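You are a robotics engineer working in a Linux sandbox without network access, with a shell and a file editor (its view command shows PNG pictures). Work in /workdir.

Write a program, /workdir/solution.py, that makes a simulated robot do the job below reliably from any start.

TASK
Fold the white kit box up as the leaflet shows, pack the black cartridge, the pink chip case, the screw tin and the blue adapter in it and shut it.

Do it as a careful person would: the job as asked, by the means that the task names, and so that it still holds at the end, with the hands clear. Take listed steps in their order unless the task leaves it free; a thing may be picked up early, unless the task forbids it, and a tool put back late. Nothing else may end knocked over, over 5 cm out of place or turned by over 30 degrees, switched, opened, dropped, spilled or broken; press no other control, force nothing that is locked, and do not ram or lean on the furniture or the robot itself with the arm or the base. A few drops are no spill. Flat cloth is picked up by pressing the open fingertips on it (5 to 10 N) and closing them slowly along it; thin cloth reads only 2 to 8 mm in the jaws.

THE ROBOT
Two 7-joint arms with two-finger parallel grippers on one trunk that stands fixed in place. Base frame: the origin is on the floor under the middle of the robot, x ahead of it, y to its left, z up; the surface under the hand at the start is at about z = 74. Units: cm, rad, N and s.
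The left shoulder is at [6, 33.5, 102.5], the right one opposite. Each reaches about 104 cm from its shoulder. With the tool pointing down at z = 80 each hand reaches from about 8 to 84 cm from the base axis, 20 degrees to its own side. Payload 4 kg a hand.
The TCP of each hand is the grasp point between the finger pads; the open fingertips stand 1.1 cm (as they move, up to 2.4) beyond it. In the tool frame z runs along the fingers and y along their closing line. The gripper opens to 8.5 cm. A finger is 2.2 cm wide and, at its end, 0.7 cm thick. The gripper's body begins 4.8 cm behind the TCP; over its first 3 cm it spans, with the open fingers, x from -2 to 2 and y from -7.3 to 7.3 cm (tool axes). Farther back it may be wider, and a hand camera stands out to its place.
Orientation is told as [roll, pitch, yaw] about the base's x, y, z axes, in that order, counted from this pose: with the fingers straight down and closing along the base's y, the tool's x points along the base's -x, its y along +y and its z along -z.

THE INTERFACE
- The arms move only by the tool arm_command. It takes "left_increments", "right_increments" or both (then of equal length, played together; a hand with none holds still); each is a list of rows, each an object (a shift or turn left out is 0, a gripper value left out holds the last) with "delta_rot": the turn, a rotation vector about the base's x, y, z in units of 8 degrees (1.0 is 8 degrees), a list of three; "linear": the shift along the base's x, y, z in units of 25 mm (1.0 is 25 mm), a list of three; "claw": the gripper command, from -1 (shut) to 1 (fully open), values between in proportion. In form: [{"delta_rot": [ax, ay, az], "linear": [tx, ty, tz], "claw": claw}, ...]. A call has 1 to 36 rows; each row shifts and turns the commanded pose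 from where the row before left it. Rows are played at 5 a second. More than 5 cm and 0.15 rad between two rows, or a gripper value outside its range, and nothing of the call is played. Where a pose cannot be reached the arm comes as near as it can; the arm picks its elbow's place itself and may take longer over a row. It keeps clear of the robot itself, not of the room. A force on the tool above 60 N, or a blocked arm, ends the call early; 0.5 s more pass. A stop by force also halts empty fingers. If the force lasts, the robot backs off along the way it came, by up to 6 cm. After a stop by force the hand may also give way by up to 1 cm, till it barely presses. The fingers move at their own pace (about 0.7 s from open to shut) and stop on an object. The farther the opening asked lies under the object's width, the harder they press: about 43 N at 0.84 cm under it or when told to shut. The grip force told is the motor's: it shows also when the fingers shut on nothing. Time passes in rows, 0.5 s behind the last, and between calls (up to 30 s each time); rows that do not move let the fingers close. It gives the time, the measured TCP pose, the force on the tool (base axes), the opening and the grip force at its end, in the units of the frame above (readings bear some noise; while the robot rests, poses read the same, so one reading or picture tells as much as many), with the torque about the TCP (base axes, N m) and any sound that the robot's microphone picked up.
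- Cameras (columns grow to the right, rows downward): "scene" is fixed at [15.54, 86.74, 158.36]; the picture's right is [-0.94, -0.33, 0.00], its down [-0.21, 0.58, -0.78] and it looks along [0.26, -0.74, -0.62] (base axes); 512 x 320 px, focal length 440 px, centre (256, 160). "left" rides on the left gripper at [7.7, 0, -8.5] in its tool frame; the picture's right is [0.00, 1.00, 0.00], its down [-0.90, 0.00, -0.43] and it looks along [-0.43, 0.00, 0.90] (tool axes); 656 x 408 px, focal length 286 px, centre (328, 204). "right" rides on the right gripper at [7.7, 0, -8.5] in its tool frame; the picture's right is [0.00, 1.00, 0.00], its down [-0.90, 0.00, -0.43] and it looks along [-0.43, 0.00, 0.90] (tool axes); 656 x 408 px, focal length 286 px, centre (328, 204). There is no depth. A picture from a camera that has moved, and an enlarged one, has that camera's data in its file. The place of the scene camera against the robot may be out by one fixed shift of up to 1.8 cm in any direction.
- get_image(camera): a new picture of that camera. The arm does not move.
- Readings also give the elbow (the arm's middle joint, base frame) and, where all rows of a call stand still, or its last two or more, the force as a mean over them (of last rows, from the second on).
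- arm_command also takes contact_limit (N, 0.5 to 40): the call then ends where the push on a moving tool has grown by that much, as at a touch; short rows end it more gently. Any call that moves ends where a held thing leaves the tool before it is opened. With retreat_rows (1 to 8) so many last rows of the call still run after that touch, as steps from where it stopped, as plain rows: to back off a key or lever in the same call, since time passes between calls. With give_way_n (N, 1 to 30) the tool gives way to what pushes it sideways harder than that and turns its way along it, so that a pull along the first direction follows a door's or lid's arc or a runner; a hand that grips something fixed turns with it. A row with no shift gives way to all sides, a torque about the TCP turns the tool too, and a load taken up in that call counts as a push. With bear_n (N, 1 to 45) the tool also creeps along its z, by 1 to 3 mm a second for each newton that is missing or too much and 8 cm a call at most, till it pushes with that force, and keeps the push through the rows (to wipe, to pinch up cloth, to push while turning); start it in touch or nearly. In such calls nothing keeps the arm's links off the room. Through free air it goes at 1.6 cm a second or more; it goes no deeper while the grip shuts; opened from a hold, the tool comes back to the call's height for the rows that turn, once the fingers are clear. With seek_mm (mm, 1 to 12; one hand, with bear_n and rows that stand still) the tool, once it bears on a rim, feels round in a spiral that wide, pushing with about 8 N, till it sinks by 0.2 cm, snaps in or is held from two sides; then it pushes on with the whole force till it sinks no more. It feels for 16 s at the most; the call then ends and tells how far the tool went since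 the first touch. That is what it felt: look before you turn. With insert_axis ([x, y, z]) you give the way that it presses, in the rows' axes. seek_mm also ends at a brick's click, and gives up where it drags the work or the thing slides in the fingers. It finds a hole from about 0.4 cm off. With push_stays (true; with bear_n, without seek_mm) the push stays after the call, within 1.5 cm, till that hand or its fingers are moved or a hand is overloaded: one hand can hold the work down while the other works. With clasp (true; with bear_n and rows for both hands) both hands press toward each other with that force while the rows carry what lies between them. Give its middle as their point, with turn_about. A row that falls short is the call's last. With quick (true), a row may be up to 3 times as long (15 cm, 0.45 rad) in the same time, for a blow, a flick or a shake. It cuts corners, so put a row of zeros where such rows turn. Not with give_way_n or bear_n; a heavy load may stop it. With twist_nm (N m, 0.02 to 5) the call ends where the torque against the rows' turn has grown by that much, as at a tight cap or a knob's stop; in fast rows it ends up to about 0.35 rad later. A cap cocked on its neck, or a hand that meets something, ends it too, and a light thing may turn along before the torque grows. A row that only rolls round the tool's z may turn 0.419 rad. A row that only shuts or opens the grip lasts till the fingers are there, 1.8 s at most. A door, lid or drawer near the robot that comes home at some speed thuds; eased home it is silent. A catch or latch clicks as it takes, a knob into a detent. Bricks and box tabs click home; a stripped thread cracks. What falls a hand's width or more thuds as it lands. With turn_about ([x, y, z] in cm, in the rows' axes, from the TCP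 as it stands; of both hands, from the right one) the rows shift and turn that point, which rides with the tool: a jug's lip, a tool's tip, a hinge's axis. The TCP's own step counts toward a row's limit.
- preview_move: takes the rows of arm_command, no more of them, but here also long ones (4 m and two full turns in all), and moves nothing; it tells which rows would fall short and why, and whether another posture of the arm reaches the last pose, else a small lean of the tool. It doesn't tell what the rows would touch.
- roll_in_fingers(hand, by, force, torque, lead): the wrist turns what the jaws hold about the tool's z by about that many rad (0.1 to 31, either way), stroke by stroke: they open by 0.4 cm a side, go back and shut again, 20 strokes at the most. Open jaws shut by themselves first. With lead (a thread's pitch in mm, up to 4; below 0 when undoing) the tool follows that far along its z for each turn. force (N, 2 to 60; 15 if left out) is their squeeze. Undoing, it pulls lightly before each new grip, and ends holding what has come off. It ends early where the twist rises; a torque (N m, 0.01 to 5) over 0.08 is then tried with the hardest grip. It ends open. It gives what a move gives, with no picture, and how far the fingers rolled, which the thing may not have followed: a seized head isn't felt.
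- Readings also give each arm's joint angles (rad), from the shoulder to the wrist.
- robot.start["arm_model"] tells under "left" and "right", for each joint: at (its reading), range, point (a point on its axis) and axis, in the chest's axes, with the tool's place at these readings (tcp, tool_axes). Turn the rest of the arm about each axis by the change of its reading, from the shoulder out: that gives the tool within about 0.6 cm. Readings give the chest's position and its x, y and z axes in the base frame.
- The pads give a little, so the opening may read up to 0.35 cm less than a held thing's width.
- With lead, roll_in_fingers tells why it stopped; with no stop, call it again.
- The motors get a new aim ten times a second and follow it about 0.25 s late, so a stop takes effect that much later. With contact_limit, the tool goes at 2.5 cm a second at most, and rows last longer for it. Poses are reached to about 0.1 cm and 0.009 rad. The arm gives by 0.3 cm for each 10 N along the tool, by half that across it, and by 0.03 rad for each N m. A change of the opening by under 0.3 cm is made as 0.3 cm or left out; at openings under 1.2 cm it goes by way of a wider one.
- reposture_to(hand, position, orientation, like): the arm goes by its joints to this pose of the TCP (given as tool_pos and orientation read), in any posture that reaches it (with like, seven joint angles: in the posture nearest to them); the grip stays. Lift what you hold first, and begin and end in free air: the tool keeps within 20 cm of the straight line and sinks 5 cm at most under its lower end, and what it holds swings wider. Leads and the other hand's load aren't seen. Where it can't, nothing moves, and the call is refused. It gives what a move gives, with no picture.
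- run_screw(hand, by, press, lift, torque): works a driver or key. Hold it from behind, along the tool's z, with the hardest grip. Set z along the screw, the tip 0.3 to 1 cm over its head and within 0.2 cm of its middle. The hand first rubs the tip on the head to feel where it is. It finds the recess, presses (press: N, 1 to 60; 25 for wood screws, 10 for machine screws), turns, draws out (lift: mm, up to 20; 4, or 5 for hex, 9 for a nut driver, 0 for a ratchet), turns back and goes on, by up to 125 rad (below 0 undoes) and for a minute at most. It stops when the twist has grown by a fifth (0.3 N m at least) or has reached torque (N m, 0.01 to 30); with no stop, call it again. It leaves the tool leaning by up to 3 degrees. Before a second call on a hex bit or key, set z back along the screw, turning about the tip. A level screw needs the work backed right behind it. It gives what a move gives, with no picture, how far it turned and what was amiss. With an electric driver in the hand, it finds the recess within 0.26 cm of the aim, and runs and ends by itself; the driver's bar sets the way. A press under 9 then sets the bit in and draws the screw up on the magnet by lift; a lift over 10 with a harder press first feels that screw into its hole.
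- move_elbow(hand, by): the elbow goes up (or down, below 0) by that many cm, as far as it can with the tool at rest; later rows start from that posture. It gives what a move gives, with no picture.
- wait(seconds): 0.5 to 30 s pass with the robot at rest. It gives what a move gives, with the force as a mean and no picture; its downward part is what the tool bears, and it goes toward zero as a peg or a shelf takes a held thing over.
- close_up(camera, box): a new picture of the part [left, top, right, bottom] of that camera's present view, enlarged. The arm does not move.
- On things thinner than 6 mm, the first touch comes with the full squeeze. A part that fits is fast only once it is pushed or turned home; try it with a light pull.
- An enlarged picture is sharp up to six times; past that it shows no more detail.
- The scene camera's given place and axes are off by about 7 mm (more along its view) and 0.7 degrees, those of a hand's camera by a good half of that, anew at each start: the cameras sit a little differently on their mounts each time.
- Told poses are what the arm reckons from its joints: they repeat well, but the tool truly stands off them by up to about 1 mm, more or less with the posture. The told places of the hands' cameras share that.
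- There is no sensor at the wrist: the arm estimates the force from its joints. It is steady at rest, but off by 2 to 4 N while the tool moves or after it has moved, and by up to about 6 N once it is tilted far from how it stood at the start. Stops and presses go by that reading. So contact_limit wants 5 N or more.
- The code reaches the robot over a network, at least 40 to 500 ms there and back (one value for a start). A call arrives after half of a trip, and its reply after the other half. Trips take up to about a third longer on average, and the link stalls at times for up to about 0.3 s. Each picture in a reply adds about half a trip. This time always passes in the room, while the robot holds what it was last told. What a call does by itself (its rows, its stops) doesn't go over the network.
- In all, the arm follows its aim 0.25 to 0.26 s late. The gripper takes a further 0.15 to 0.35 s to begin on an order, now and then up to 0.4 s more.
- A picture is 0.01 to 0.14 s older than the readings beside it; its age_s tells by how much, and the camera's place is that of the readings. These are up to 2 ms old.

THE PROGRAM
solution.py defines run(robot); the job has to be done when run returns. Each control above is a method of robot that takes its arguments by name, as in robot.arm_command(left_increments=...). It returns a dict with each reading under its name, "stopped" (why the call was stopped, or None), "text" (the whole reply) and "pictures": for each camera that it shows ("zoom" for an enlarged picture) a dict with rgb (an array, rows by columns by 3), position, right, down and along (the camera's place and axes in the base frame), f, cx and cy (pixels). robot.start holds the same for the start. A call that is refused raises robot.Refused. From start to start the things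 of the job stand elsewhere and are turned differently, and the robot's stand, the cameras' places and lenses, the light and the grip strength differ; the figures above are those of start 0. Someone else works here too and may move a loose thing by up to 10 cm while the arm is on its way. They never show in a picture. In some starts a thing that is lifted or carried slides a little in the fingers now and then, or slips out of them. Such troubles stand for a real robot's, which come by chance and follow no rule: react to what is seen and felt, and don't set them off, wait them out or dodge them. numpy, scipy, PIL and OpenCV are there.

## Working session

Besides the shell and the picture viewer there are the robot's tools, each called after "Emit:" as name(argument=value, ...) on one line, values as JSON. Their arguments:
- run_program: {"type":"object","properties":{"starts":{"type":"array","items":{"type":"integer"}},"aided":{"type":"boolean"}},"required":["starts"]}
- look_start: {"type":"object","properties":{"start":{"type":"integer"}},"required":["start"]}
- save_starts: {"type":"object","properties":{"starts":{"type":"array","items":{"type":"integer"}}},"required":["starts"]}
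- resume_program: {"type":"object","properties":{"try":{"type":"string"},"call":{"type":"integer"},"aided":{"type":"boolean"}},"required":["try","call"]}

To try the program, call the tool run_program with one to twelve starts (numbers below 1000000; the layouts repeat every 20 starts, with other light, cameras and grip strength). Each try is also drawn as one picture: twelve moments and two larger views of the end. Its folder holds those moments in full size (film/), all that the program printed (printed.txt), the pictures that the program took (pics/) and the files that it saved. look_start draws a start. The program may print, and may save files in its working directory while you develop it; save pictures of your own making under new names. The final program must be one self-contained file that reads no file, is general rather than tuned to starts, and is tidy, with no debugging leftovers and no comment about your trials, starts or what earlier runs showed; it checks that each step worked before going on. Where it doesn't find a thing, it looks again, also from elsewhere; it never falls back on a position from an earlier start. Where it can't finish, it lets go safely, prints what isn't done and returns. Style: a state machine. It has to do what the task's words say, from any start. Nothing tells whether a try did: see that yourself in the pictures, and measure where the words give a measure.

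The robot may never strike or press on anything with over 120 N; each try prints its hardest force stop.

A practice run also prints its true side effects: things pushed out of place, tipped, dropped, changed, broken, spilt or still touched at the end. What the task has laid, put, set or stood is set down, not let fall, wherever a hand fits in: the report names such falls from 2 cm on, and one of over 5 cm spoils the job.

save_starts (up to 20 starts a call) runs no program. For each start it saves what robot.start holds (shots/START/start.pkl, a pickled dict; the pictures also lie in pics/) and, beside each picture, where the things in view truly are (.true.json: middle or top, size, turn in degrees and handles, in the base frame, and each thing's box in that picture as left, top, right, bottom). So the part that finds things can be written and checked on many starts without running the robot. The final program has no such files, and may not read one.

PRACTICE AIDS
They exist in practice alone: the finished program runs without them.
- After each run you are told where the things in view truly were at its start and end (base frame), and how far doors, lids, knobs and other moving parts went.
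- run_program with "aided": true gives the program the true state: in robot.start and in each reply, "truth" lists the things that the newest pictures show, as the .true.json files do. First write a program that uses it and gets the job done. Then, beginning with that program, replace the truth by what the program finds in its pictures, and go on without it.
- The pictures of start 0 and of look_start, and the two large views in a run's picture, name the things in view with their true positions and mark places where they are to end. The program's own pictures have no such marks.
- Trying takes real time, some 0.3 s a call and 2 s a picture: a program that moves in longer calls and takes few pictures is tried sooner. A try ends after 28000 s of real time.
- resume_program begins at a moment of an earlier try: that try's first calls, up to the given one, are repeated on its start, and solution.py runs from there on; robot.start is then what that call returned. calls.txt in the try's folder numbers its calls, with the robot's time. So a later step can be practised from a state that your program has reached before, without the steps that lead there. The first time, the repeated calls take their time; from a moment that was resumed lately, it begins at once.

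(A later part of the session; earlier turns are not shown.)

Emit:
run_program(starts=[74,72,110,111,113,115,117,118], aided=true)

```text
start 74: the program ran to its end; ended at 994 s after 418 calls; force stops 0; side effects: none; picture: runs/089_start74/film.png
truly, at the start (base frame, cm): white kit box middle [51.9, -6.9, 74.1], turned -73.0 degrees; black cartridge middle [68.3, 19.9, 74.9], turned 141.0 degrees; white kit box inside top [52.1, -6.9, 74.3], turned -73.0 degrees; pink chip case middle [42.7, 12.7, 75.0], turned -37.0 degrees; screw tin middle [65.4, -38.7, 75.0], turned 109.0 degrees; blue adapter middle [57.7, -29.5, 74.8], turned -96.0 degrees; white kit box right side middle [55.2, -17.2, 74.1], turned to 0.0 degrees (shut 90.0, open 0.0); joystick cover middle [54.5, -48.0, 76.3], turned -88.0 degrees; white kit box right front ear middle [45.8, -20.1, 74.1], turned to -0.0 degrees (shut 90.0, open 0.0); fire button middle [42.5, -44.5, 75.4], turned -90.0 degrees; white kit box right back ear middle [64.2, -14.3, 74.1], turned to 0.0 degrees (shut 90.0, open 0.0); fire button middle [42.5, -50.9, 75.4], turned -90.0 degrees; white kit box front wall middle [42.8, -9.8, 74.1], turned to -0.0 degrees (shut 90.0, open 0.0); white kit box wall top middle [40.4, -10.5, 74.1], turned to -0.0 degrees (shut 90.0, open 0.0); white kit box inner wall middle [38.1, -11.3, 74.1], turned to 0.0 degrees (shut 90.0, open 0.0); white kit box left side middle [48.7, 3.4, 74.1], turned to 0.0 degrees (shut 90.0, open 0.0)
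truly, at the end (base frame, cm): white kit box inside top [50.6, -11.9, 74.3], turned -41.0 degrees; white kit box wall top middle [45.8, -17.3, 78.5], turned to 86.7 degrees (shut 90.0, open 0.0); white kit box front wall middle [45.6, -17.6, 76.3], turned to 89.3 degrees (shut 90.0, open 0.0); white kit box inner wall middle [46.1, -17.0, 76.4], turned to 92.4 degrees (shut 90.0, open 0.0); white kit box lid flap middle [46.3, -16.8, 76.3], turned to 88.2 degrees (shut 90.0, open 0.0); white kit box lid middle [50.8, -11.6, 78.2], turned to 91.9 degrees (shut 90.0, open 0.0); white kit box back wall middle [55.4, -6.4, 76.3], turned to 89.9 degrees (shut 90.0, open 0.0); white kit box left lid wing middle [44.6, -6.4, 76.6], turned to 92.7 degrees (shut 90.0, open 0.0); white kit box right lid wing middle [56.7, -17.1, 76.6], turned to 96.1 degrees (shut 90.0, open 0.0); white kit box left side middle [44.0, -6.3, 76.3], turned to 89.2 degrees (shut 90.0, open 0.0); white kit box right side middle [57.0, -17.7, 76.3], turned to 89.2 degrees (shut 90.0, open 0.0); fire button middle [42.5, -44.5, 75.4], turned -90.0 degrees; leaflet middle [93.6, -3.7, 87.3], turned -80.0 degrees; joystick cover middle [54.5, -48.0, 76.3], turned -88.0 degrees
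truly, parts that move: white kit box right side turns from 90 (shut) to 0 (open) degrees: 0 at the start, 0 to 145 on the way, 89.2 at the end; white kit box right front ear turns from 90 (shut) to 0 (open) degrees: -0 at the start, -24.6 to 146.5 on the way, 89.5 at the end; white kit box right back ear turns from 90 (shut) to 0 (open) degrees: 0 at the start, -24.5 to 145.5 on the way, 89.5 at the end; white kit box front wall turns from 90 (shut) to 0 (open) degrees: -0 at the start, -0.1 to 90.7 on the way, 89.3 at the end; white kit box wall top turns from 90 (shut) to 0 (open) degrees: -0 at the start, -0 to 98.5 on the way, 86.7 at the end; white kit box inner wall turns from 90 (shut) to 0 (open) degrees: 0 at the start, -0.3 to 108.1 on the way, 92.4 at the end; white kit box left side turns from 90 (shut) to 0 (open) degrees: 0 at the start, 0 to 145.5 on the way, 89.2 at the end; white kit box left front ear turns from 90 (shut) to 0 (open) degrees: -0 at the start, -26 to 148.1 on the way, 89.5 at the end
The box is folded, packed and shut.
calls 418 clock 993.3

start 72: the program ran to its end; ended at 1295 s after 576 calls; force stops 0; side effects: none; picture: runs/089_start72/film.png
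truly, at the start (base frame, cm): white kit box middle [45.1, 3.5, 74.2], turned 9.0 degrees; black cartridge middle [68.0, 25.1, 74.9], turned 120.0 degrees; white kit box inside top [45.1, 3.6, 74.3], turned 9.0 degrees; pink chip case middle [60.6, 10.4, 75.0], turned 120.0 degrees; screw tin middle [64.7, -28.9, 75.0], turned 20.0 degrees; blue adapter middle [62.9, -13.9, 74.8], turned -59.0 degrees; white kit box inner wall middle [47.4, -10.9, 74.2], turned to 0.0 degrees (shut 90.0, open 0.0); white kit box wall top middle [47.0, -8.4, 74.2], turned to 0.0 degrees (shut 90.0, open 0.0); white kit box front wall middle [46.7, -6.0, 74.2], turned to -0.0 degrees (shut 90.0, open 0.0); white kit box left front ear middle [36.0, -7.9, 74.2], turned to -0.0 degrees (shut 90.0, open 0.0); white kit box back wall middle [43.6, 12.9, 74.2], turned to -0.1 degrees (shut 90.0, open 0.0); white kit box lid middle [42.2, 21.9, 74.1], turned to 0.1 degrees (shut 90.0, open 0.0); white kit box right front ear middle [57.3, -4.5, 74.2], turned to -0.0 degrees (shut 90.0, open 0.0); white kit box left lid wing middle [32.4, 20.6, 74.1], turned to 0.0 degrees (shut 90.0, open 0.0); white kit box left back ear middle [33.0, 11.1, 74.2], turned to 0.0 degrees (shut 90.0, open 0.0); white kit box right lid wing middle [51.8, 23.7, 74.1], turned to 0.0 degrees (shut 90.0, open 0.0)
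truly, at the end (base frame, cm): white kit box inside top [45.1, 14.3, 74.3], turned -37.0 degrees; white kit box wall top middle [40.7, 8.5, 78.5], turned to 86.1 degrees (shut 90.0, open 0.0); white kit box front wall middle [40.5, 8.2, 76.3], turned to 89.3 degrees (shut 90.0, open 0.0); white kit box inner wall middle [40.9, 8.8, 76.4], turned to 93.0 degrees (shut 90.0, open 0.0); white kit box lid flap middle [41.1, 9.1, 76.3], turned to 87.0 degrees (shut 90.0, open 0.0); white kit box lid middle [45.3, 14.6, 78.2], turned to 92.9 degrees (shut 90.0, open 0.0); white kit box back wall middle [49.5, 20.1, 76.3], turned to 88.9 degrees (shut 90.0, open 0.0); white kit box left lid wing middle [38.8, 19.3, 76.6], turned to 94.8 degrees (shut 90.0, open 0.0); white kit box right lid wing middle [51.6, 9.6, 76.6], turned to 97.5 degrees (shut 90.0, open 0.0); white kit box left side middle [38.1, 19.4, 76.3], turned to 89.3 degrees (shut 90.0, open 0.0); white kit box right side middle [51.9, 8.9, 76.3], turned to 89.5 degrees (shut 90.0, open 0.0); nylon spacer middle [56.1, 46.7, 74.7], turned -90.0 degrees; nylon spacer middle [55.7, 51.0, 74.7], turned -90.0 degrees; blue rig board middle [63.3, 52.0, 75.1], turned -92.0 degrees; green rig board middle [72.3, 52.0, 75.1], turned -87.0 degrees; leaflet middle [84.0, 2.6, 87.3], turned -92.0 degrees
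truly, parts that move: white kit box inner wall turns from 90 (shut) to 0 (open) degrees: 0 at the start, 0 to 105.4 on the way, 93 at the end; white kit box wall top turns from 90 (shut) to 0 (open) degrees: 0 at the start, 0 to 98.1 on the way, 86.1 at the end; white kit box front wall turns from 90 (shut) to 0 (open) degrees: -0 at the start, -0 to 90.6 on the way, 89.3 at the end; white kit box left front ear turns from 90 (shut) to 0 (open) degrees: -0 at the start, -20.6 to 147.6 on the way, 89.5 at the end; white kit box back wall turns from 90 (shut) to 0 (open) degrees: -0.1 at the start, -0.1 to 90.6 on the way, 88.9 at the end; white kit box lid turns from 90 (shut) to 0 (open) degrees: 0.1 at the start, -0.1 to 92.9 on the way, 92.9 at the end; white kit box right front ear turns from 90 (shut) to 0 (open) degrees: -0 at the start, -15.8 to 147.9 on the way, 89.5 at the end; white kit box left lid wing turns from 90 (shut) to 0 (open) degrees: 0 at the start, 0 to 161.6 on the way, 94.8 at the end
pack a part: the screw tin is no longer where it was
pack a part: the box is not seen where it should be
pack a part: the box is not seen where it should be
pack a part: the blue adapter is not in sight
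The box is folded, packed and shut.
calls 576 clock 1294.5

start 110: the program ran to its end; ended at 995 s after 439 calls; force stops 0; side effects: none; picture: runs/089_start110/film.png
truly, at the start (base frame, cm): white kit box middle [44.5, -4.0, 74.1], turned -126.0 degrees; black cartridge middle [50.5, 24.6, 74.9], turned -168.0 degrees; white kit box inside top [44.6, -4.1, 74.3], turned -126.0 degrees; pink chip case middle [64.0, 11.9, 75.0], turned -135.0 degrees; screw tin middle [37.0, -34.5, 75.0], turned 103.0 degrees; blue adapter middle [43.1, -26.4, 74.8], turned 90.0 degrees; white kit box right lid wing middle [54.0, -23.0, 74.1], turned to 0.0 degrees (shut 90.0, open 0.0); white kit box right back ear middle [45.8, -18.3, 74.1], turned to 0.0 degrees (shut 90.0, open 0.0); white kit box left front ear middle [42.9, 10.5, 74.1], turned to -0.0 degrees (shut 90.0, open 0.0); joystick cover middle [44.5, -48.0, 76.3], turned -88.0 degrees; white kit box right side middle [38.1, -12.7, 74.1], turned to 0.0 degrees (shut 90.0, open 0.0); white kit box lid middle [59.5, -14.9, 74.1], turned to 0.0 degrees (shut 90.0, open 0.0); white kit box left side middle [50.9, 4.8, 74.1], turned to 0.0 degrees (shut 90.0, open 0.0); white kit box back wall middle [52.2, -9.6, 74.1], turned to -0.0 degrees (shut 90.0, open 0.0); white kit box wall top middle [34.7, 3.1, 74.1], turned to -0.0 degrees (shut 90.0, open 0.0); white kit box inner wall middle [32.8, 4.6, 74.1], turned to 0.0 degrees (shut 90.0, open 0.0)
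truly, at the end (base frame, cm): white kit box inside top [40.6, -3.5, 74.3], turned -128.0 degrees; white kit box wall top middle [34.9, 1.0, 78.5], turned to 86.8 degrees (shut 90.0, open 0.0); white kit box front wall middle [34.6, 1.2, 76.3], turned to 89.3 degrees (shut 90.0, open 0.0); white kit box inner wall middle [35.2, 0.7, 76.4], turned to 92.2 degrees (shut 90.0, open 0.0); white kit box lid flap middle [35.4, 0.5, 76.4], turned to 88.7 degrees (shut 90.0, open 0.0); white kit box lid middle [40.9, -3.7, 78.3], turned to 91.5 degrees (shut 90.0, open 0.0); white kit box back wall middle [46.3, -8.0, 76.3], turned to 90.0 degrees (shut 90.0, open 0.0); white kit box right lid wing middle [35.7, -10.0, 76.6], turned to 92.6 degrees (shut 90.0, open 0.0); white kit box left lid wing middle [45.6, 2.7, 76.7], turned to 98.9 degrees (shut 90.0, open 0.0); white kit box right side middle [35.1, -10.3, 76.3], turned to 89.2 degrees (shut 90.0, open 0.0); white kit box left side middle [45.8, 3.4, 76.3], turned to 89.2 degrees (shut 90.0, open 0.0); leaflet middle [83.7, -14.0, 87.3], turned -91.0 degrees; joystick cover middle [44.5, -48.0, 76.3], turned -88.0 degrees; fire button middle [32.5, -44.5, 75.4], turned -90.0 degrees
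truly, parts that move: white kit box right lid wing turns from 90 (shut) to 0 (open) degrees: 0 at the start, 0 to 162.4 on the way, 92.6 at the end; white kit box right back ear turns from 90 (shut) to 0 (open) degrees: 0 at the start, -21.5 to 146.6 on the way, 89.5 at the end; white kit box left front ear turns from 90 (shut) to 0 (open) degrees: -0 at the start, -22 to 144.4 on the way, 89.5 at the end; white kit box right side turns from 90 (shut) to 0 (open) degrees: 0 at the start, -0.1 to 143.8 on the way, 89.2 at the end; white kit box lid turns from 90 (shut) to 0 (open) degrees: 0 at the start, -0.5 to 91.5 on the way, 91.5 at the end; white kit box left side turns from 90 (shut) to 0 (open) degrees: 0 at the start, 0 to 144 on the way, 89.2 at the end; white kit box back wall turns from 90 (shut) to 0 (open) degrees: -0 at the start, -0.1 to 90.6 on the way, 90 at the end; white kit box wall top turns from 90 (shut) to 0 (open) degrees: -0 at the start, -0 to 98.7 on the way, 86.8 at the end
pack a part: the black cartridge is not in sight
pack a part: the screw tin is not in sight
The box is folded, packed and shut.
calls 439 clock 994.2

start 111: the program ran to its end; ended at 844 s after 386 calls; force stops 0; side effects: none; picture: runs/089_start111/film.png
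truly, at the start (base frame, cm): white kit box middle [41.9, -1.6, 74.1], turned -90.0 degrees; black cartridge middle [61.0, 20.5, 74.9], turned -152.0 degrees; white kit box inside top [42.0, -1.6, 74.3], turned -90.0 degrees; pink chip case middle [37.5, 18.4, 75.0], turned 159.0 degrees; screw tin middle [25.6, -18.6, 75.0], turned 112.0 degrees; blue adapter middle [39.5, -20.8, 74.8], turned 168.0 degrees; white kit box left back ear middle [51.4, 9.1, 74.1], turned to 0.0 degrees (shut 90.0, open 0.0); white kit box left side middle [41.9, 9.2, 74.1], turned to 0.0 degrees (shut 90.0, open 0.0); white kit box right side middle [41.8, -12.5, 74.1], turned to 0.0 degrees (shut 90.0, open 0.0); white kit box left lid wing middle [60.8, 8.1, 74.1], turned to 0.0 degrees (shut 90.0, open 0.0); white kit box right back ear middle [51.3, -12.5, 74.1], turned to 0.0 degrees (shut 90.0, open 0.0); white kit box right front ear middle [32.0, -12.4, 74.1], turned to -0.0 degrees (shut 90.0, open 0.0); white kit box back wall middle [51.4, -1.7, 74.1], turned to -0.0 degrees (shut 90.0, open 0.0); white kit box left front ear middle [32.2, 9.2, 74.1], turned to -0.0 degrees (shut 90.0, open 0.0); joystick cover middle [44.5, -38.0, 76.3], turned -88.0 degrees; white kit box lid middle [60.5, -1.8, 74.1], turned to 0.0 degrees (shut 90.0, open 0.0)
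truly, at the end (base frame, cm): white kit box inside top [36.8, -1.9, 74.3], turned -111.0 degrees; white kit box wall top middle [30.0, 0.7, 78.5], turned to 87.1 degrees (shut 90.0, open 0.0); white kit box front wall middle [29.7, 0.8, 76.3], turned to 89.3 degrees (shut 90.0, open 0.0); white kit box inner wall middle [30.3, 0.6, 76.4], turned to 91.9 degrees (shut 90.0, open 0.0); white kit box lid flap middle [30.7, 0.4, 76.2], turned to 87.8 degrees (shut 90.0, open 0.0); white kit box lid middle [37.1, -2.0, 78.2], turned to 92.3 degrees (shut 90.0, open 0.0); white kit box back wall middle [43.6, -4.4, 76.3], turned to 89.7 degrees (shut 90.0, open 0.0); white kit box left lid wing middle [39.8, 5.7, 76.6], turned to 92.6 degrees (shut 90.0, open 0.0); white kit box right lid wing middle [34.1, -9.5, 76.6], turned to 91.6 degrees (shut 90.0, open 0.0); white kit box left side middle [39.7, 6.3, 76.3], turned to 89.3 degrees (shut 90.0, open 0.0); white kit box right side middle [33.6, -9.9, 76.3], turned to 89.3 degrees (shut 90.0, open 0.0); leaflet middle [82.9, -0.8, 87.3], turned -91.0 degrees; joystick cover middle [44.5, -38.0, 76.3], turned -88.0 degrees; fire button middle [32.5, -34.5, 75.4], turned -90.0 degrees; fire button middle [32.5, -40.9, 75.4], turned -90.0 degrees
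truly, parts that move: white kit box left back ear turns from 90 (shut) to 0 (open) degrees: 0 at the start, -27.9 to 143.9 on the way, 89.5 at the end; white kit box left side turns from 90 (shut) to 0 (open) degrees: 0 at the start, -0.1 to 146.3 on the way, 89.3 at the end; white kit box right side turns from 90 (shut) to 0 (open) degrees: 0 at the start, 0 to 146.1 on the way, 89.3 at the end; white kit box left lid wing turns from 90 (shut) to 0 (open) degrees: 0 at the start, -0.1 to 161.7 on the way, 92.6 at the end; white kit box right back ear turns from 90 (shut) to 0 (open) degrees: 0 at the start, -27.7 to 145.7 on the way, 89.5 at the end; white kit box right front ear turns from 90 (shut) to 0 (open) degrees: -0 at the start, -27.8 to 146.9 on the way, 89.5 at the end; white kit box back wall turns from 90 (shut) to 0 (open) degrees: -0 at the start, -0.1 to 90.6 on the way, 89.7 at the end; white kit box left front ear turns from 90 (shut) to 0 (open) degrees: -0 at the start, -27.9 to 147.8 on the way, 89.5 at the end
The box is folded, packed and shut.
calls 386 clock 842.8

start 113: the program ran to its end; ended at 1517 s after 570 calls; force stops 0; side effects: none; picture: runs/089_start113/film.png
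truly, at the start (base frame, cm): white kit box middle [49.2, -6.2, 74.2], turned -99.0 degrees; black cartridge middle [55.7, 14.3, 74.9], turned 17.0 degrees; white kit box inside top [49.4, -6.2, 74.3], turned -99.0 degrees; pink chip case middle [72.9, 12.9, 75.0], turned -172.0 degrees; screw tin middle [36.5, -34.1, 75.0], turned 98.0 degrees; blue adapter middle [48.4, -27.1, 74.8], turned -58.0 degrees; fire button middle [37.5, -44.5, 75.4], turned -90.0 degrees; joystick cover middle [49.5, -48.0, 76.3], turned -88.0 degrees; white kit box left front ear middle [41.4, 6.1, 74.2], turned to -0.0 degrees (shut 90.0, open 0.0); white kit box left side middle [51.0, 4.5, 74.2], turned to -0.0 degrees (shut 90.0, open 0.0); white kit box right side middle [47.5, -16.8, 74.2], turned to -0.0 degrees (shut 90.0, open 0.0); white kit box front wall middle [39.8, -4.6, 74.2], turned to -0.0 degrees (shut 90.0, open 0.0); fire button middle [37.5, -50.9, 75.4], turned -90.0 degrees; white kit box wall top middle [37.3, -4.2, 74.2], turned to 0.0 degrees (shut 90.0, open 0.0); white kit box right front ear middle [37.8, -15.2, 74.2], turned to -0.0 degrees (shut 90.0, open 0.0); white kit box inner wall middle [34.9, -3.8, 74.2], turned to 0.0 degrees (shut 90.0, open 0.0)
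truly, at the end (base frame, cm): white kit box middle [46.6, -16.1, 74.1], turned -129.0 degrees; black cartridge middle [52.8, -6.0, 74.9], turned 48.0 degrees; white kit box inside top [46.7, -16.2, 74.3], turned -129.0 degrees; screw tin middle [36.5, -34.1, 75.0], turned 98.0 degrees; blue adapter middle [47.0, -30.5, 74.8], turned -47.0 degrees; white kit box lid flap middle [54.7, -22.6, 92.5], turned to 29.3 degrees (shut 90.0, open 0.0); white kit box left side middle [52.1, -9.3, 76.3], turned to 88.8 degrees (shut 90.0, open 0.0); white kit box lid middle [55.1, -22.9, 84.1], turned to 42.7 degrees (shut 90.0, open 0.0); white kit box wall top middle [41.1, -11.6, 78.5], turned to 84.9 degrees (shut 90.0, open 0.0); white kit box left back ear middle [56.2, -15.8, 76.3], turned to 85.0 degrees (shut 90.0, open 0.0); joystick cover middle [49.5, -48.0, 76.3], turned -88.0 degrees; white kit box inner wall middle [41.4, -11.9, 76.4], turned to 94.1 degrees (shut 90.0, open 0.0); white kit box front wall middle [40.8, -11.4, 76.3], turned to 89.3 degrees (shut 90.0, open 0.0); white kit box right lid wing middle [48.7, -28.2, 84.4], turned to 94.2 degrees (shut 90.0, open 0.0); white kit box back wall middle [53.6, -21.7, 75.7], turned to 44.4 degrees (shut 90.0, open 0.0); fire button middle [37.5, -50.9, 75.4], turned -90.0 degrees
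truly, parts that move: white kit box left front ear turns from 90 (shut) to 0 (open) degrees: -0 at the start, -26.1 to 143.6 on the way, 89.5 at the end; white kit box left side turns from 90 (shut) to 0 (open) degrees: -0 at the start, -0 to 145.5 on the way, 88.8 at the end; white kit box right side turns from 90 (shut) to 0 (open) degrees: -0 at the start, -0 to 146.4 on the way, 88.8 at the end; white kit box front wall turns from 90 (shut) to 0 (open) degrees: -0 at the start, -0 to 90.7 on the way, 89.3 at the end; white kit box wall top turns from 90 (shut) to 0 (open) degrees: 0 at the start, 0 to 98.5 on the way, 84.9 at the end; white kit box right front ear turns from 90 (shut) to 0 (open) degrees: -0 at the start, -27.9 to 145 on the way, 89.5 at the end; white kit box inner wall turns from 90 (shut) to 0 (open) degrees: 0 at the start, 0 to 107.7 on the way, 94.1 at the end; white kit box right back ear turns from 90 (shut) to 0 (open) degrees: 0 at the start, -27.9 to 145.5 on the way, 85 at the end
fold ears: the right hand could not reach its pose
slide the box: the right hand could not reach its pose
survey: the right hand could not reach its pose
fold ears: the right hand could not reach its pose
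fold ears: the right hand could not reach its pose
survey: the right hand could not reach its pose
fold a wing: the right hand could not reach its pose
pack a part: the box is not seen where it should be
move a part aside: the black cartridge is not in sight
move a part aside: the black cartridge is not in sight
move a part aside: the black cartridge is not in sight
move a part aside: the black cartridge is not in sight
Not done: gave up at 'survey'. The next step would be to pack a part; not packed: black cartridge, pink chip case, screw tin, blue adapter; the lid is not shut.
calls 570 clock 1516.5

start 115: the program ran to its end; ended at 912 s after 392 calls; force stops 0; side effects: none; picture: runs/089_start115/film.png
truly, at the start (base frame, cm): white kit box middle [41.4, -2.5, 74.1], turned -65.0 degrees; black cartridge middle [56.7, 21.7, 74.9], turned 87.0 degrees; white kit box inside top [41.6, -2.5, 74.3], turned -65.0 degrees; pink chip case middle [45.4, 21.3, 75.0], turned 178.0 degrees; screw tin middle [41.1, -25.1, 75.0], turned -144.0 degrees; blue adapter middle [57.4, -20.8, 74.8], turned -18.0 degrees; white kit box left lid wing middle [54.5, 14.3, 74.1], turned to 0.0 degrees (shut 90.0, open 0.0); white kit box left back ear middle [45.5, 11.2, 74.1], turned to 0.0 degrees (shut 90.0, open 0.0); white kit box right side middle [45.9, -12.4, 74.1], turned to 0.0 degrees (shut 90.0, open 0.0); white kit box right back ear middle [54.6, -8.4, 74.1], turned to 0.0 degrees (shut 90.0, open 0.0); white kit box right front ear middle [37.0, -16.4, 74.1], turned to -0.0 degrees (shut 90.0, open 0.0); white kit box left side middle [36.9, 7.3, 74.1], turned to 0.0 degrees (shut 90.0, open 0.0); white kit box lid middle [58.3,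 5.2, 74.1], turned to 0.0 degrees (shut 90.0, open 0.0); joystick cover middle [49.5, -43.0, 76.3], turned -88.0 degrees; white kit box back wall middle [50.1, 1.5, 74.1], turned to -0.0 degrees (shut 90.0, open 0.0); white kit box lid flap middle [66.2, 8.8, 74.1], turned to 0.0 degrees (shut 90.0, open 0.0)
truly, at the end (base frame, cm): white kit box inside top [49.2, -9.3, 74.3], turned -44.0 degrees; white kit box wall top middle [44.1, -14.5, 78.5], turned to 87.0 degrees (shut 90.0, open 0.0); white kit box front wall middle [43.9, -14.8, 76.3], turned to 89.3 degrees (shut 90.0, open 0.0); white kit box inner wall middle [44.4, -14.2, 76.4], turned to 92.1 degrees (shut 90.0, open 0.0); white kit box lid flap middle [44.6, -14.0, 76.3], turned to 88.4 degrees (shut 90.0, open 0.0); white kit box lid middle [49.4, -9.1, 78.2], turned to 91.8 degrees (shut 90.0, open 0.0); white kit box back wall middle [54.3, -4.2, 76.3], turned to 90.0 degrees (shut 90.0, open 0.0); white kit box left lid wing middle [43.5, -3.6, 76.6], turned to 92.8 degrees (shut 90.0, open 0.0); white kit box right lid wing middle [55.0, -14.9, 76.6], turned to 93.2 degrees (shut 90.0, open 0.0); white kit box left side middle [42.9, -3.4, 76.3], turned to 89.2 degrees (shut 90.0, open 0.0); white kit box right side middle [55.3, -15.5, 76.3], turned to 89.2 degrees (shut 90.0, open 0.0); fire button middle [37.5, -39.5, 75.4], turned -90.0 degrees; joystick cover middle [49.5, -43.0, 76.3], turned -88.0 degrees; leaflet middle [90.8, -9.8, 87.3], turned -87.0 degrees
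truly, parts that move: white kit box left lid wing turns from 90 (shut) to 0 (open) degrees: 0 at the start, 0 to 162.1 on the way, 92.8 at the end; white kit box left back ear turns from 90 (shut) to 0 (open) degrees: 0 at the start, -25.5 to 145.6 on the way, 89.5 at the end; white kit box right side turns from 90 (shut) to 0 (open) degrees: 0 at the start, 0 to 145.5 on the way, 89.2 at the end; white kit box right back ear turns from 90 (shut) to 0 (open) degrees: 0 at the start, -26.2 to 146 on the way, 89.5 at the end; white kit box right front ear turns from 90 (shut) to 0 (open) degrees: -0 at the start, -26.2 to 146.6 on the way, 89.5 at the end; white kit box left side turns from 90 (shut) to 0 (open) degrees: 0 at the start, 0 to 145.3 on the way, 89.2 at the end; white kit box lid turns from 90 (shut) to 0 (open) degrees: 0 at the start, 0 to 91.8 on the way, 91.8 at the end; white kit box back wall turns from 90 (shut) to 0 (open) degrees: -0 at the start, -0.1 to 90.6 on the way, 90 at the end
The box is folded, packed and shut.
calls 392 clock 910.8

start 117: the program ran to its end; ended at 850 s after 373 calls; force stops 0; side effects: none; picture: runs/089_start117/film.png
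truly, at the start (base frame, cm): white kit box middle [44.6, -3.1, 74.2], turned -75.0 degrees; black cartridge middle [54.9, 21.0, 74.9], turned 125.0 degrees; white kit box inside top [44.8, -3.0, 74.3], turned -75.0 degrees; pink chip case middle [64.3, 31.4, 75.0], turned -90.0 degrees; screw tin middle [52.9, -26.7, 75.0], turned -172.0 degrees; blue adapter middle [41.3, -27.3, 74.8], turned -38.0 degrees; white kit box right side middle [47.3, -13.6, 74.2], turned to -0.0 degrees (shut 90.0, open 0.0); white kit box right back ear middle [56.5, -11.1, 74.2], turned to 0.0 degrees (shut 90.0, open 0.0); white kit box right front ear middle [37.9, -16.0, 74.2], turned to -0.0 degrees (shut 90.0, open 0.0); joystick cover middle [49.5, -43.0, 76.3], turned -88.0 degrees; white kit box right lid wing middle [65.4, -7.8, 74.1], turned to 0.0 degrees (shut 90.0, open 0.0); white kit box back wall middle [53.9, -0.7, 74.2], turned to -0.1 degrees (shut 90.0, open 0.0); white kit box left side middle [41.9, 7.4, 74.2], turned to -0.0 degrees (shut 90.0, open 0.0); fire button middle [37.5, -39.5, 75.4], turned -90.0 degrees; white kit box front wall middle [35.3, -5.5, 74.2], turned to -0.0 degrees (shut 90.0, open 0.0); white kit box left back ear middle [51.1, 9.8, 74.2], turned to 0.0 degrees (shut 90.0, open 0.0)
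truly, at the end (base frame, cm): white kit box inside top [42.2, -1.0, 74.3], turned -120.0 degrees; white kit box wall top middle [35.9, 2.6, 78.5], turned to 87.2 degrees (shut 90.0, open 0.0); white kit box front wall middle [35.6, 2.8, 76.3], turned to 89.3 degrees (shut 90.0, open 0.0); white kit box lid flap middle [36.5, 2.3, 76.4], turned to 88.8 degrees (shut 90.0, open 0.0); white kit box inner wall middle [36.2, 2.4, 76.4], turned to 91.8 degrees (shut 90.0, open 0.0); white kit box lid middle [42.4, -1.2, 78.3], turned to 91.4 degrees (shut 90.0, open 0.0); white kit box back wall middle [48.4, -4.7, 76.3], turned to 89.9 degrees (shut 90.0, open 0.0); white kit box right lid wing middle [38.2, -8.0, 76.7], turned to 96.4 degrees (shut 90.0, open 0.0); white kit box left lid wing middle [46.3, 5.9, 76.7], turned to 93.4 degrees (shut 90.0, open 0.0); white kit box right side middle [37.6, -8.5, 76.3], turned to 89.2 degrees (shut 90.0, open 0.0); white kit box left side middle [46.4, 6.6, 76.3], turned to 89.2 degrees (shut 90.0, open 0.0); leaflet middle [90.6, 3.6, 87.3], turned -92.0 degrees; joystick cover middle [49.5, -43.0, 76.3], turned -88.0 degrees; fire button middle [37.5, -39.5, 75.4], turned -90.0 degrees
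truly, parts that move: white kit box right side turns from 90 (shut) to 0 (open) degrees: -0 at the start, -0 to 146.1 on the way, 89.2 at the end; white kit box right back ear turns from 90 (shut) to 0 (open) degrees: 0 at the start, -27.6 to 145.1 on the way, 89.5 at the end; white kit box right front ear turns from 90 (shut) to 0 (open) degrees: -0 at the start, -27.6 to 147.6 on the way, 89.5 at the end; white kit box right lid wing turns from 90 (shut) to 0 (open) degrees: 0 at the start, 0 to 166.8 on the way, 96.4 at the end; white kit box back wall turns from 90 (shut) to 0 (open) degrees: -0.1 at the start, -0.1 to 90.6 on the way, 89.9 at the end; white kit box left side turns from 90 (shut) to 0 (open) degrees: -0 at the start, -0 to 146 on the way, 89.2 at the end; white kit box front wall turns from 90 (shut) to 0 (open) degrees: -0 at the start, -0.1 to 90.7 on the way, 89.3 at the end; white kit box left back ear turns from 90 (shut) to 0 (open) degrees: 0 at the start, -27.5 to 143.6 on the way, 89.5 at the end
The box is folded, packed and shut.
calls 373 clock 849.5

start 118: the program ran to its end; ended at 1013 s after 429 calls; force stops 0; side effects: none; picture: runs/089_start118/film.png
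truly, at the start (base frame, cm): white kit box middle [49.4, -14.6, 74.1], turned -61.0 degrees; black cartridge middle [64.7, 15.4, 74.9], turned -31.0 degrees; white kit box inside top [49.6, -14.5, 74.3], turned -61.0 degrees; pink chip case middle [46.6, 8.3, 75.0], turned -166.0 degrees; screw tin middle [30.8, -29.7, 75.0], turned -123.0 degrees; blue adapter middle [56.8, -33.9, 74.8], turned 90.0 degrees; joystick cover middle [49.5, -48.0, 76.3], turned -88.0 degrees; white kit box left back ear middle [52.6, -0.5, 74.1], turned to 0.0 degrees (shut 90.0, open 0.0); white kit box left lid wing middle [61.3, 3.1, 74.1], turned to 0.0 degrees (shut 90.0, open 0.0); white kit box right front ear middle [46.1, -28.7, 74.1], turned to -0.0 degrees (shut 90.0, open 0.0); white kit box right side middle [54.6, -24.0, 74.1], turned to 0.0 degrees (shut 90.0, open 0.0); fire button middle [37.5, -44.5, 75.4], turned -90.0 degrees; white kit box left side middle [44.2, -5.1, 74.1], turned to 0.0 degrees (shut 90.0, open 0.0); fire button middle [37.5, -50.9, 75.4], turned -90.0 degrees; white kit box lid middle [65.8, -5.6, 74.1], turned to 0.0 degrees (shut 90.0, open 0.0); white kit box back wall middle [57.8, -10.0, 74.1], turned to -0.0 degrees (shut 90.0, open 0.0)
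truly, at the end (base frame, cm): white kit box inside top [49.7, -12.3, 74.3], turned -42.0 degrees; white kit box wall top middle [44.8, -17.7, 78.5], turned to 87.5 degrees (shut 90.0, open 0.0); white kit box front wall middle [44.6, -17.9, 76.3], turned to 89.3 degrees (shut 90.0, open 0.0); white kit box inner wall middle [45.1, -17.4, 76.4], turned to 91.6 degrees (shut 90.0, open 0.0); white kit box lid flap middle [45.3, -17.1, 76.2], turned to 87.8 degrees (shut 90.0, open 0.0); white kit box lid middle [49.9, -12.0, 78.2], turned to 92.4 degrees (shut 90.0, open 0.0); white kit box back wall middle [54.5, -6.9, 76.3], turned to 90.0 degrees (shut 90.0, open 0.0); white kit box left lid wing middle [43.7, -6.7, 76.5], turned to 92.3 degrees (shut 90.0, open 0.0); white kit box right lid wing middle [55.8, -17.6, 76.5], turned to 90.9 degrees (shut 90.0, open 0.0); white kit box left side middle [43.1, -6.6, 76.3], turned to 89.3 degrees (shut 90.0, open 0.0); white kit box right side middle [56.0, -18.2, 76.3], turned to 89.3 degrees (shut 90.0, open 0.0); leaflet middle [88.0, -0.8, 87.3], turned -92.0 degrees; fire button middle [37.5, -44.5, 75.4], turned -90.0 degrees; joystick cover middle [49.5, -48.0, 76.3], turned -88.0 degrees; fire button middle [37.5, -50.9, 75.4], turned -90.0 degrees
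truly, parts that move: white kit box left back ear turns from 90 (shut) to 0 (open) degrees: 0 at the start, -23.8 to 144.1 on the way, 89.5 at the end; white kit box left lid wing turns from 90 (shut) to 0 (open) degrees: 0 at the start, 0 to 161.1 on the way, 92.3 at the end; white kit box right front ear turns from 90 (shut) to 0 (open) degrees: -0 at the start, -22.4 to 145.8 on the way, 89.5 at the end; white kit box right side turns from 90 (shut) to 0 (open) degrees: 0 at the start, 0 to 144.2 on the way, 89.3 at the end; white kit box left side turns from 90 (shut) to 0 (open) degrees: 0 at the start, 0 to 144.7 on the way, 89.3 at the end; white kit box lid turns from 90 (shut) to 0 (open) degrees: 0 at the start, -0.7 to 92.4 on the way, 92.4 at the end; white kit box back wall turns from 90 (shut) to 0 (open) degrees: -0 at the start, -0.1 to 90.6 on the way, 90 at the end; white kit box wall top turns from 90 (shut) to 0 (open) degrees: -0 at the start, -0 to 98.6 on the way, 87.5 at the end
The box is folded, packed and shut.
calls 429 clock 1011.7
```

```bash
cd /workdir; python3 v/rl.py '089_*'; for d in runs/089_*; do echo $d $(grep -c '== fold a wing' $d/log.txt) $(grep -c '== raise the lid' $d/log.txt) $(grep -c '== shut' $d/log.txt); grep '^!!' $d/log.txt | cut -c1-120; done
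```

```text
089_start110 r(12.5 3.22 3N) B6 L72 | r(11.8 0.84 1N) B8 L81 | r(11.7 1.00 12N) B10 L80 | r(10.1 3.58 4N) B52 L46 | r(12.0 0.84 -1N) B30 L54 | r(10.0 1.41 2N) B42 L49 | r(7.4 3.42 8N) B91 L45 t2
089_start111 r(12.4 3.26 3N) B6 L72 | r(11.8 0.88 3N) B8 L81 | r(11.7 1.16 15N) B12 L79 | r(10.0 3.67 5N) B54 L45 | r(11.9 0.90 2N) B32 L53 | r(9.9 1.45 5N) B44 L48 | r(7.3 3.63 12N) B91 L44 t4
089_start113 r(12.5 3.17 2N) B6 L70 | r(11.9 0.93 3N) B8 L82 | r(11.8 0.89 13N) B8 L82 | r(10.3 3.46 5N) B50 L46 | r(12.1 0.94 -0N) B30 L55 | r(10.0 1.20 2N) B41 L51 | r(7.5 3.38 7N) B91 L45 t3
089_start115 l(12.5 3.12 1N) B6 L69 | l(12.1 0.86 2N) B8 L80 | l(11.8 0.81 9N) B9 L81 | l(10.4 3.36 3N) B48 L47 | l(12.3 0.85 1N) B28 L56 | l(10.2 1.22 4N) B38 L53 | l(7.5 3.21 6N) B91 L44 t2
089_start117 r(12.4 3.08 5N) B6 L70 | r(11.8 0.80 2N) B8 L81 | r(11.6 0.80 12N) B9 L81 | r(10.2 3.43 5N) B50 L47 | r(12.0 0.80 2N) B29 L55 | r(9.8 1.24 4N) B42 L50 | r(7.2 3.37 10N) B91 L45 t3
089_start118 l(12.5 3.14 5N) B6 L69 | l(11.8 0.81 3N) B8 L81 | l(11.7 0.80 13N) B9 L81 | l(10.1 3.51 5N) B52 L46 | l(12.0 0.78 -0N) B31 L54 | l(10.0 1.34 4N) B42 L50 | l(7.4 3.34 7N) B91 L45 t2
089_start72 l(12.5 3.15 7N) B6 L69 | l(11.8 0.81 3N) B8 L82 | l(11.8 0.77 15N) B9 L81 | l(10.1 3.50 8N) B52 L46 | l(12.1 0.81 2N) B30 L54 | l(9.9 1.36 5N) B44 L48 | l(7.4 3.26 13N) B91 L45 t2
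089_start74 l(12.5 3.27 4N) B6 L70 | l(11.9 0.89 3N) B8 L80 | l(11.7 0.86 13N) B10 L81 | l(10.2 3.59 5N) B51 L47 | l(12.0 0.87 1N) B30 L54 | l(10.0 1.46 6N) B42 L49 | l(7.4 3.44 8N) B91 L45 t2
runs/089_start110 2 1 1
!!  the black cartridge is not in sight
!!  the screw tin is not in sight
runs/089_start111 2 1 1
runs/089_start113 3 1 0
!!  the right hand could not reach its pose
!!  the right hand could not reach its pose
!!  the right hand could not reach its pose
!!  the right hand could not reach its pose
!!  the right hand could not reach its pose
!!  the right hand could not reach its pose
!!  the right hand could not reach its pose
!!  the box is not seen where it should be
!!  the black cartridge is not in sight
!!  the black cartridge is not in sight
!!  the black cartridge is not in sight
!!  the black cartridge is not in sight
runs/089_start115 2 1 1
runs/089_start117 2 1 1
runs/089_start118 2 1 1
runs/089_start72 3 1 1
!!  the screw tin is no longer where it was
!!  the box is not seen where it should be
!!  the box is not seen where it should be
!!  the blue adapter is not in sight
runs/089_start74 2 1 1
```

```bash
cd /workdir; grep -n "^==\|^!!" runs/089_start113/log.txt | cut -c1-90 | tr '\n' ';' ; echo; awk '/== slide the box/{n++} n>=1' runs/089_start113/log.txt | grep -v get_image | head -52 | cut -c1-330
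```

```text
1:== survey None #0 t=0;8:== fold a side left #13 t=20;26:== fold a side right #33 t=73;44:== fold ears right #53 t=117;53:!!  the right hand could not reach its pose;54:== survey right #63 t=136;64:== move a part aside black cartridge #79 t=170;78:== slide the box [ 49.8   4.9 -33.5] #96 t=224;84:!!  the right hand could not reach its pose;85:== survey [ 49.8   4.9 -33.5] #102 t=241;93:!!  the right hand could not reach its pose;94:== survey [ 49.8   4.9 -33.5] #110 t=259;101:== fold ears right #123 t=279;110:!!  the right hand could not reach its pose;111:== survey right #133 t=329;121:== slide the box [ 49.8   5.8 -44.7] #149 t=358;130:== fold ears right #159 t=406;134:!!  the right hand could not reach its pose;135:== survey right #163 t=420;141:!!  the right hand could not reach its pose;142:== survey right #169 t=434;149:== slide the box [ 49.7 -10.3  -2.8] #182 t=454;159:== fold ears right #193 t=505;175:== fold ears left #211 t=545;191:== roll the front wall None #229 t=588;239:== slide the box [ 49.8   9.7 -53.2] #280 t=700;248:== lift the lid's edge None #290 t=735;272:== raise the lid None #316 t=783;296:== slide the box [39.7 11.4 -4.7] #341 t=856;307:== fold a wing left #353 t=897;336:== fold a wing right #384 t=967;348:!!  the right hand could not reach its pose;349:== survey right #397 t=1007;359:== slide the box [51.7 -9.7  2.8] #413 t=1043;370:== fold a wing right #425 t=1092;398:== slide the box [ 52.1  -9.7 -46.6] #455 t=1164;408:== pack a part black cartridge #466 t=1196;423:!!  the box is not seen where it should be;424:== survey black cartridge #485 t=1236;435:== move a part aside black cartridge #502 t=1267;441:!!  the black cartridge is not in sight;442:== survey black cartridge #509 t=1314;450:== move a part aside black cartridge #523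 t=1342;456:!!  the black cartridge is not in sight;457:== survey black cartridge #530 t=1383;465:== move a part aside black cartridge #544 t=1410;469:!!  the black cartridge is not in sight;470:== survey black cartridge #548 t=1439;478:== move a part aside black cartridge #562 t=1466;484:!!  the black cartridge is not in sight;
== slide the box [ 49.8   4.9 -33.5] #96 t=224
#97 L[-4.8 31.7 11.98|3 -4 -1|w5.49 0N|j7 -107] R[0.2 -8.5 12.02|0 -0 0|w3.81 0N|j7 -66] 
   ~look #99 0.6s q0.91 box(49.9 -5.1 -12.6) sight bl,sc,bl,
#100 R[0.1 -8.5 2.71|-0 -0 -0|w3.81 0N] 
#101 R[0.1 -8.5 2.70|0 -0 0|w0.28 38N]  SR=90
#102 R[-4.3 0.5 2.75|0 -1 0|w0.28 38N]  box(49.8 4.0 0.2 y-31)   ! ['right hand out of reach, approached as far as the arm can: row 15 (row 15: joint 1 at its end (1 is at the shoulder); short by 0.8 cm and 0.017 rad)']
!!  the right hand could not reach its pose
== survey [ 49.8   4.9 -33.5] #102 t=241
#103 R[0.0 -8.7 2.77|0 -1 -2|w3.0 0N]  SR=84
#104 L[-10.3 20.9 23.98|1 -2 -2|w5.49 0N|j7 -105] R[0.1 -8.7 24.24|-1 1 -2|w3.0 0N|j7 -107] 
#105 L[-20.6 9.3 23.95|2 1 -1|j7 124] R[1.3 -29.2 24.05|0 -0 -1|j7 82] 
#106 L[-17.3 1.6 23.98|1 -1 -0|j7 123] R[-3.3 -22.6 24.08|0 -1 -2|j7 88] 
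#109 L[5.4 10.4 23.92|2 -1 0|j7 139] R[15.7 -8.2 24.05|-1 0 0|j7 128]    ! ['right hand out of reach, approached as far as the arm can: row 11 (row 11: joint 1 at its end (1 is at the shoulder); short by 1.3 cm and 0.017 rad)']
#110 L[5.3 10.4 24.10|1 -0 0|j7 139] R[15.7 -8.1 24.05|-1 -0 -1|j7 128]    ! ['right hand out of reach, approached as far as the arm can: row 1 (row 1: joint 1 at its end (1 is at the shoulder); short by 1.4 cm and 0.017 rad)']
   ~survey #110 0.2s q0.91 box(50.2 3.8 -30.7) sight bl,sc,bl,
!!  the right hand could not reach its pose
== survey [ 49.8   4.9 -33.5] #110 t=259
#111 L[-20.5 6.8 23.88|-0 -0 -0|j7 133] R[-0.1 -27.6 24.00|-1 -0 -0|j7 99] 
#114 L[2.2 15.6 23.91|-1 -3 -1|j7 142] R[18.5 -11.9 23.95|-0 -1 -1|j7 132] 
#117 L[-11.1 14.7 23.90|2 -2 -1|j7 -105] R[11.3 -23.2 23.96|0 1 -1|j7 -120] 
#118 L[-11.1 14.7 23.89|2 -2 -1|j7 -105] R[11.3 -23.2 23.97|-0 1 -1|j7 -120] 
#121 L[-3.2 17.0 23.97|1 -1 -1|j7 -25] R[17.2 -17.4 23.94|-0 1 -1|j7 -47] 
   ~survey #123 45.0s q0.89 box(49.8 3.9 -30.7) wl=0/0 sight bl,pi,sc,bl,
== fold ears right #123 t=279
#124 L[-2.1 4.1 11.91|1 -3 -2|j7 -91] R[2.3 -16.1 11.98|-1 -0 -1|j7 146] 
#125 L[-0.0 0.7 11.89|1 -1 3|j7 -95] R[0.2 -12.7 11.92|-0 -0 -1|j7 145] 
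   ~look #127 0.4s q0.81 box(49.9 3.9 -30.7) sight 
#128 L[0.0 0.5 5.28|3 -1 0] R[0.2 -12.6 9.93|0 -0 1] 
#129 L[0.0 0.5 1.23|3 -2 2] R[0.2 -12.6 5.96|-1 1 0] 
#130 L[0.1 0.6 0.63|-2 0 23] 
   ~look #132 0.4s q0.83 box(49.9 3.9 -30.7) sight 
#133 L[0.1 0.6 0.62|-3 0 25] R[-8.6 -11.9 7.64|0 1 -1]    ! ['right hand out of reach, approached as far as the arm can: row 4 (row 4: joint 1 at its end (1 is at the shoulder); short by 1.6 cm and 0.017 rad)']
!!  the right hand could not reach its pose
== survey right #133 t=329
#134 L[-0.0 0.5 22.84|-0 -2 -1|j7 -79] R[-8.6 -11.9 24.01|-1 0 -2|j7 141] 
#135 L[-0.0 0.6 23.99|3 -1 -3|j7 -80] 
#136 L[-26.2 17.0 23.90|3 -1 -1|j7 169] R[6.5 -37.8 23.99|-1 2 -1|j7 115] 
#137 L[-26.2 17.0 23.90|3 -1 -1|j7 169] R[6.5 -37.8 24.00|-1 2 -1|j7 115] 
#140 L[-3.5 25.8 23.91|1 -2 1|j7 155] R[25.1 -22.0 24.01|-1 1 -0|j7 140] 
#143 L[-16.8 24.8 23.97|3 -2 0|j7 -86] R[17.9 -33.2 23.98|-0 2 0|j7 -99] 
#144 L[-16.8 24.8 23.96|3 -2 0|j7 -86] R[17.9 -33.2 23.97|-0 2 0|j7 -99] 
#147 L[-8.9 27.2 23.97|2 -1 -2|j7 -6] R[23.5 -27.8 24.06|1 1 -2|j7 -27] 
   ~survey #149 34.3s q0.88 box(49.8 3.8 -30.7) fl=-12/-10 br=-10/-11 wr=3/-0 sight bl,pi,sc,bl,
== slide the box [ 49.8   5.8 -44.7] #149 t=358
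#150 L[0.2 8.5 11.94|1 -1 0|w3.81 0N|j7 -3] R[20.2 -29.7 24.07|1 1 -2|j7 -26] 
   ~look #152 0.5s q0.84 box(49.8 3.9 -30.9) sight bl,bl,
#153 L[0.2 8.4 2.64|-0 -2 2|w3.81 0N] 
#154 L[0.1 8.4 2.65|1 -3 1|w0.28 38N]  SL=90
#155 L[1.2 10.0 2.63|-1 -4 1|w0.28 38N]  box(49.7 5.8 0.2 y-45)
#156 L[0.2 8.6 2.69|1 -3 1|w3.81 0N]  SL=83
#157 L[0.2 8.6 12.09|2 0 -2|w3.81 0N|j7 11] 
   ~look #159 0.5s q0.84 box(49.6 5.7 -44.8) sight bl,
```

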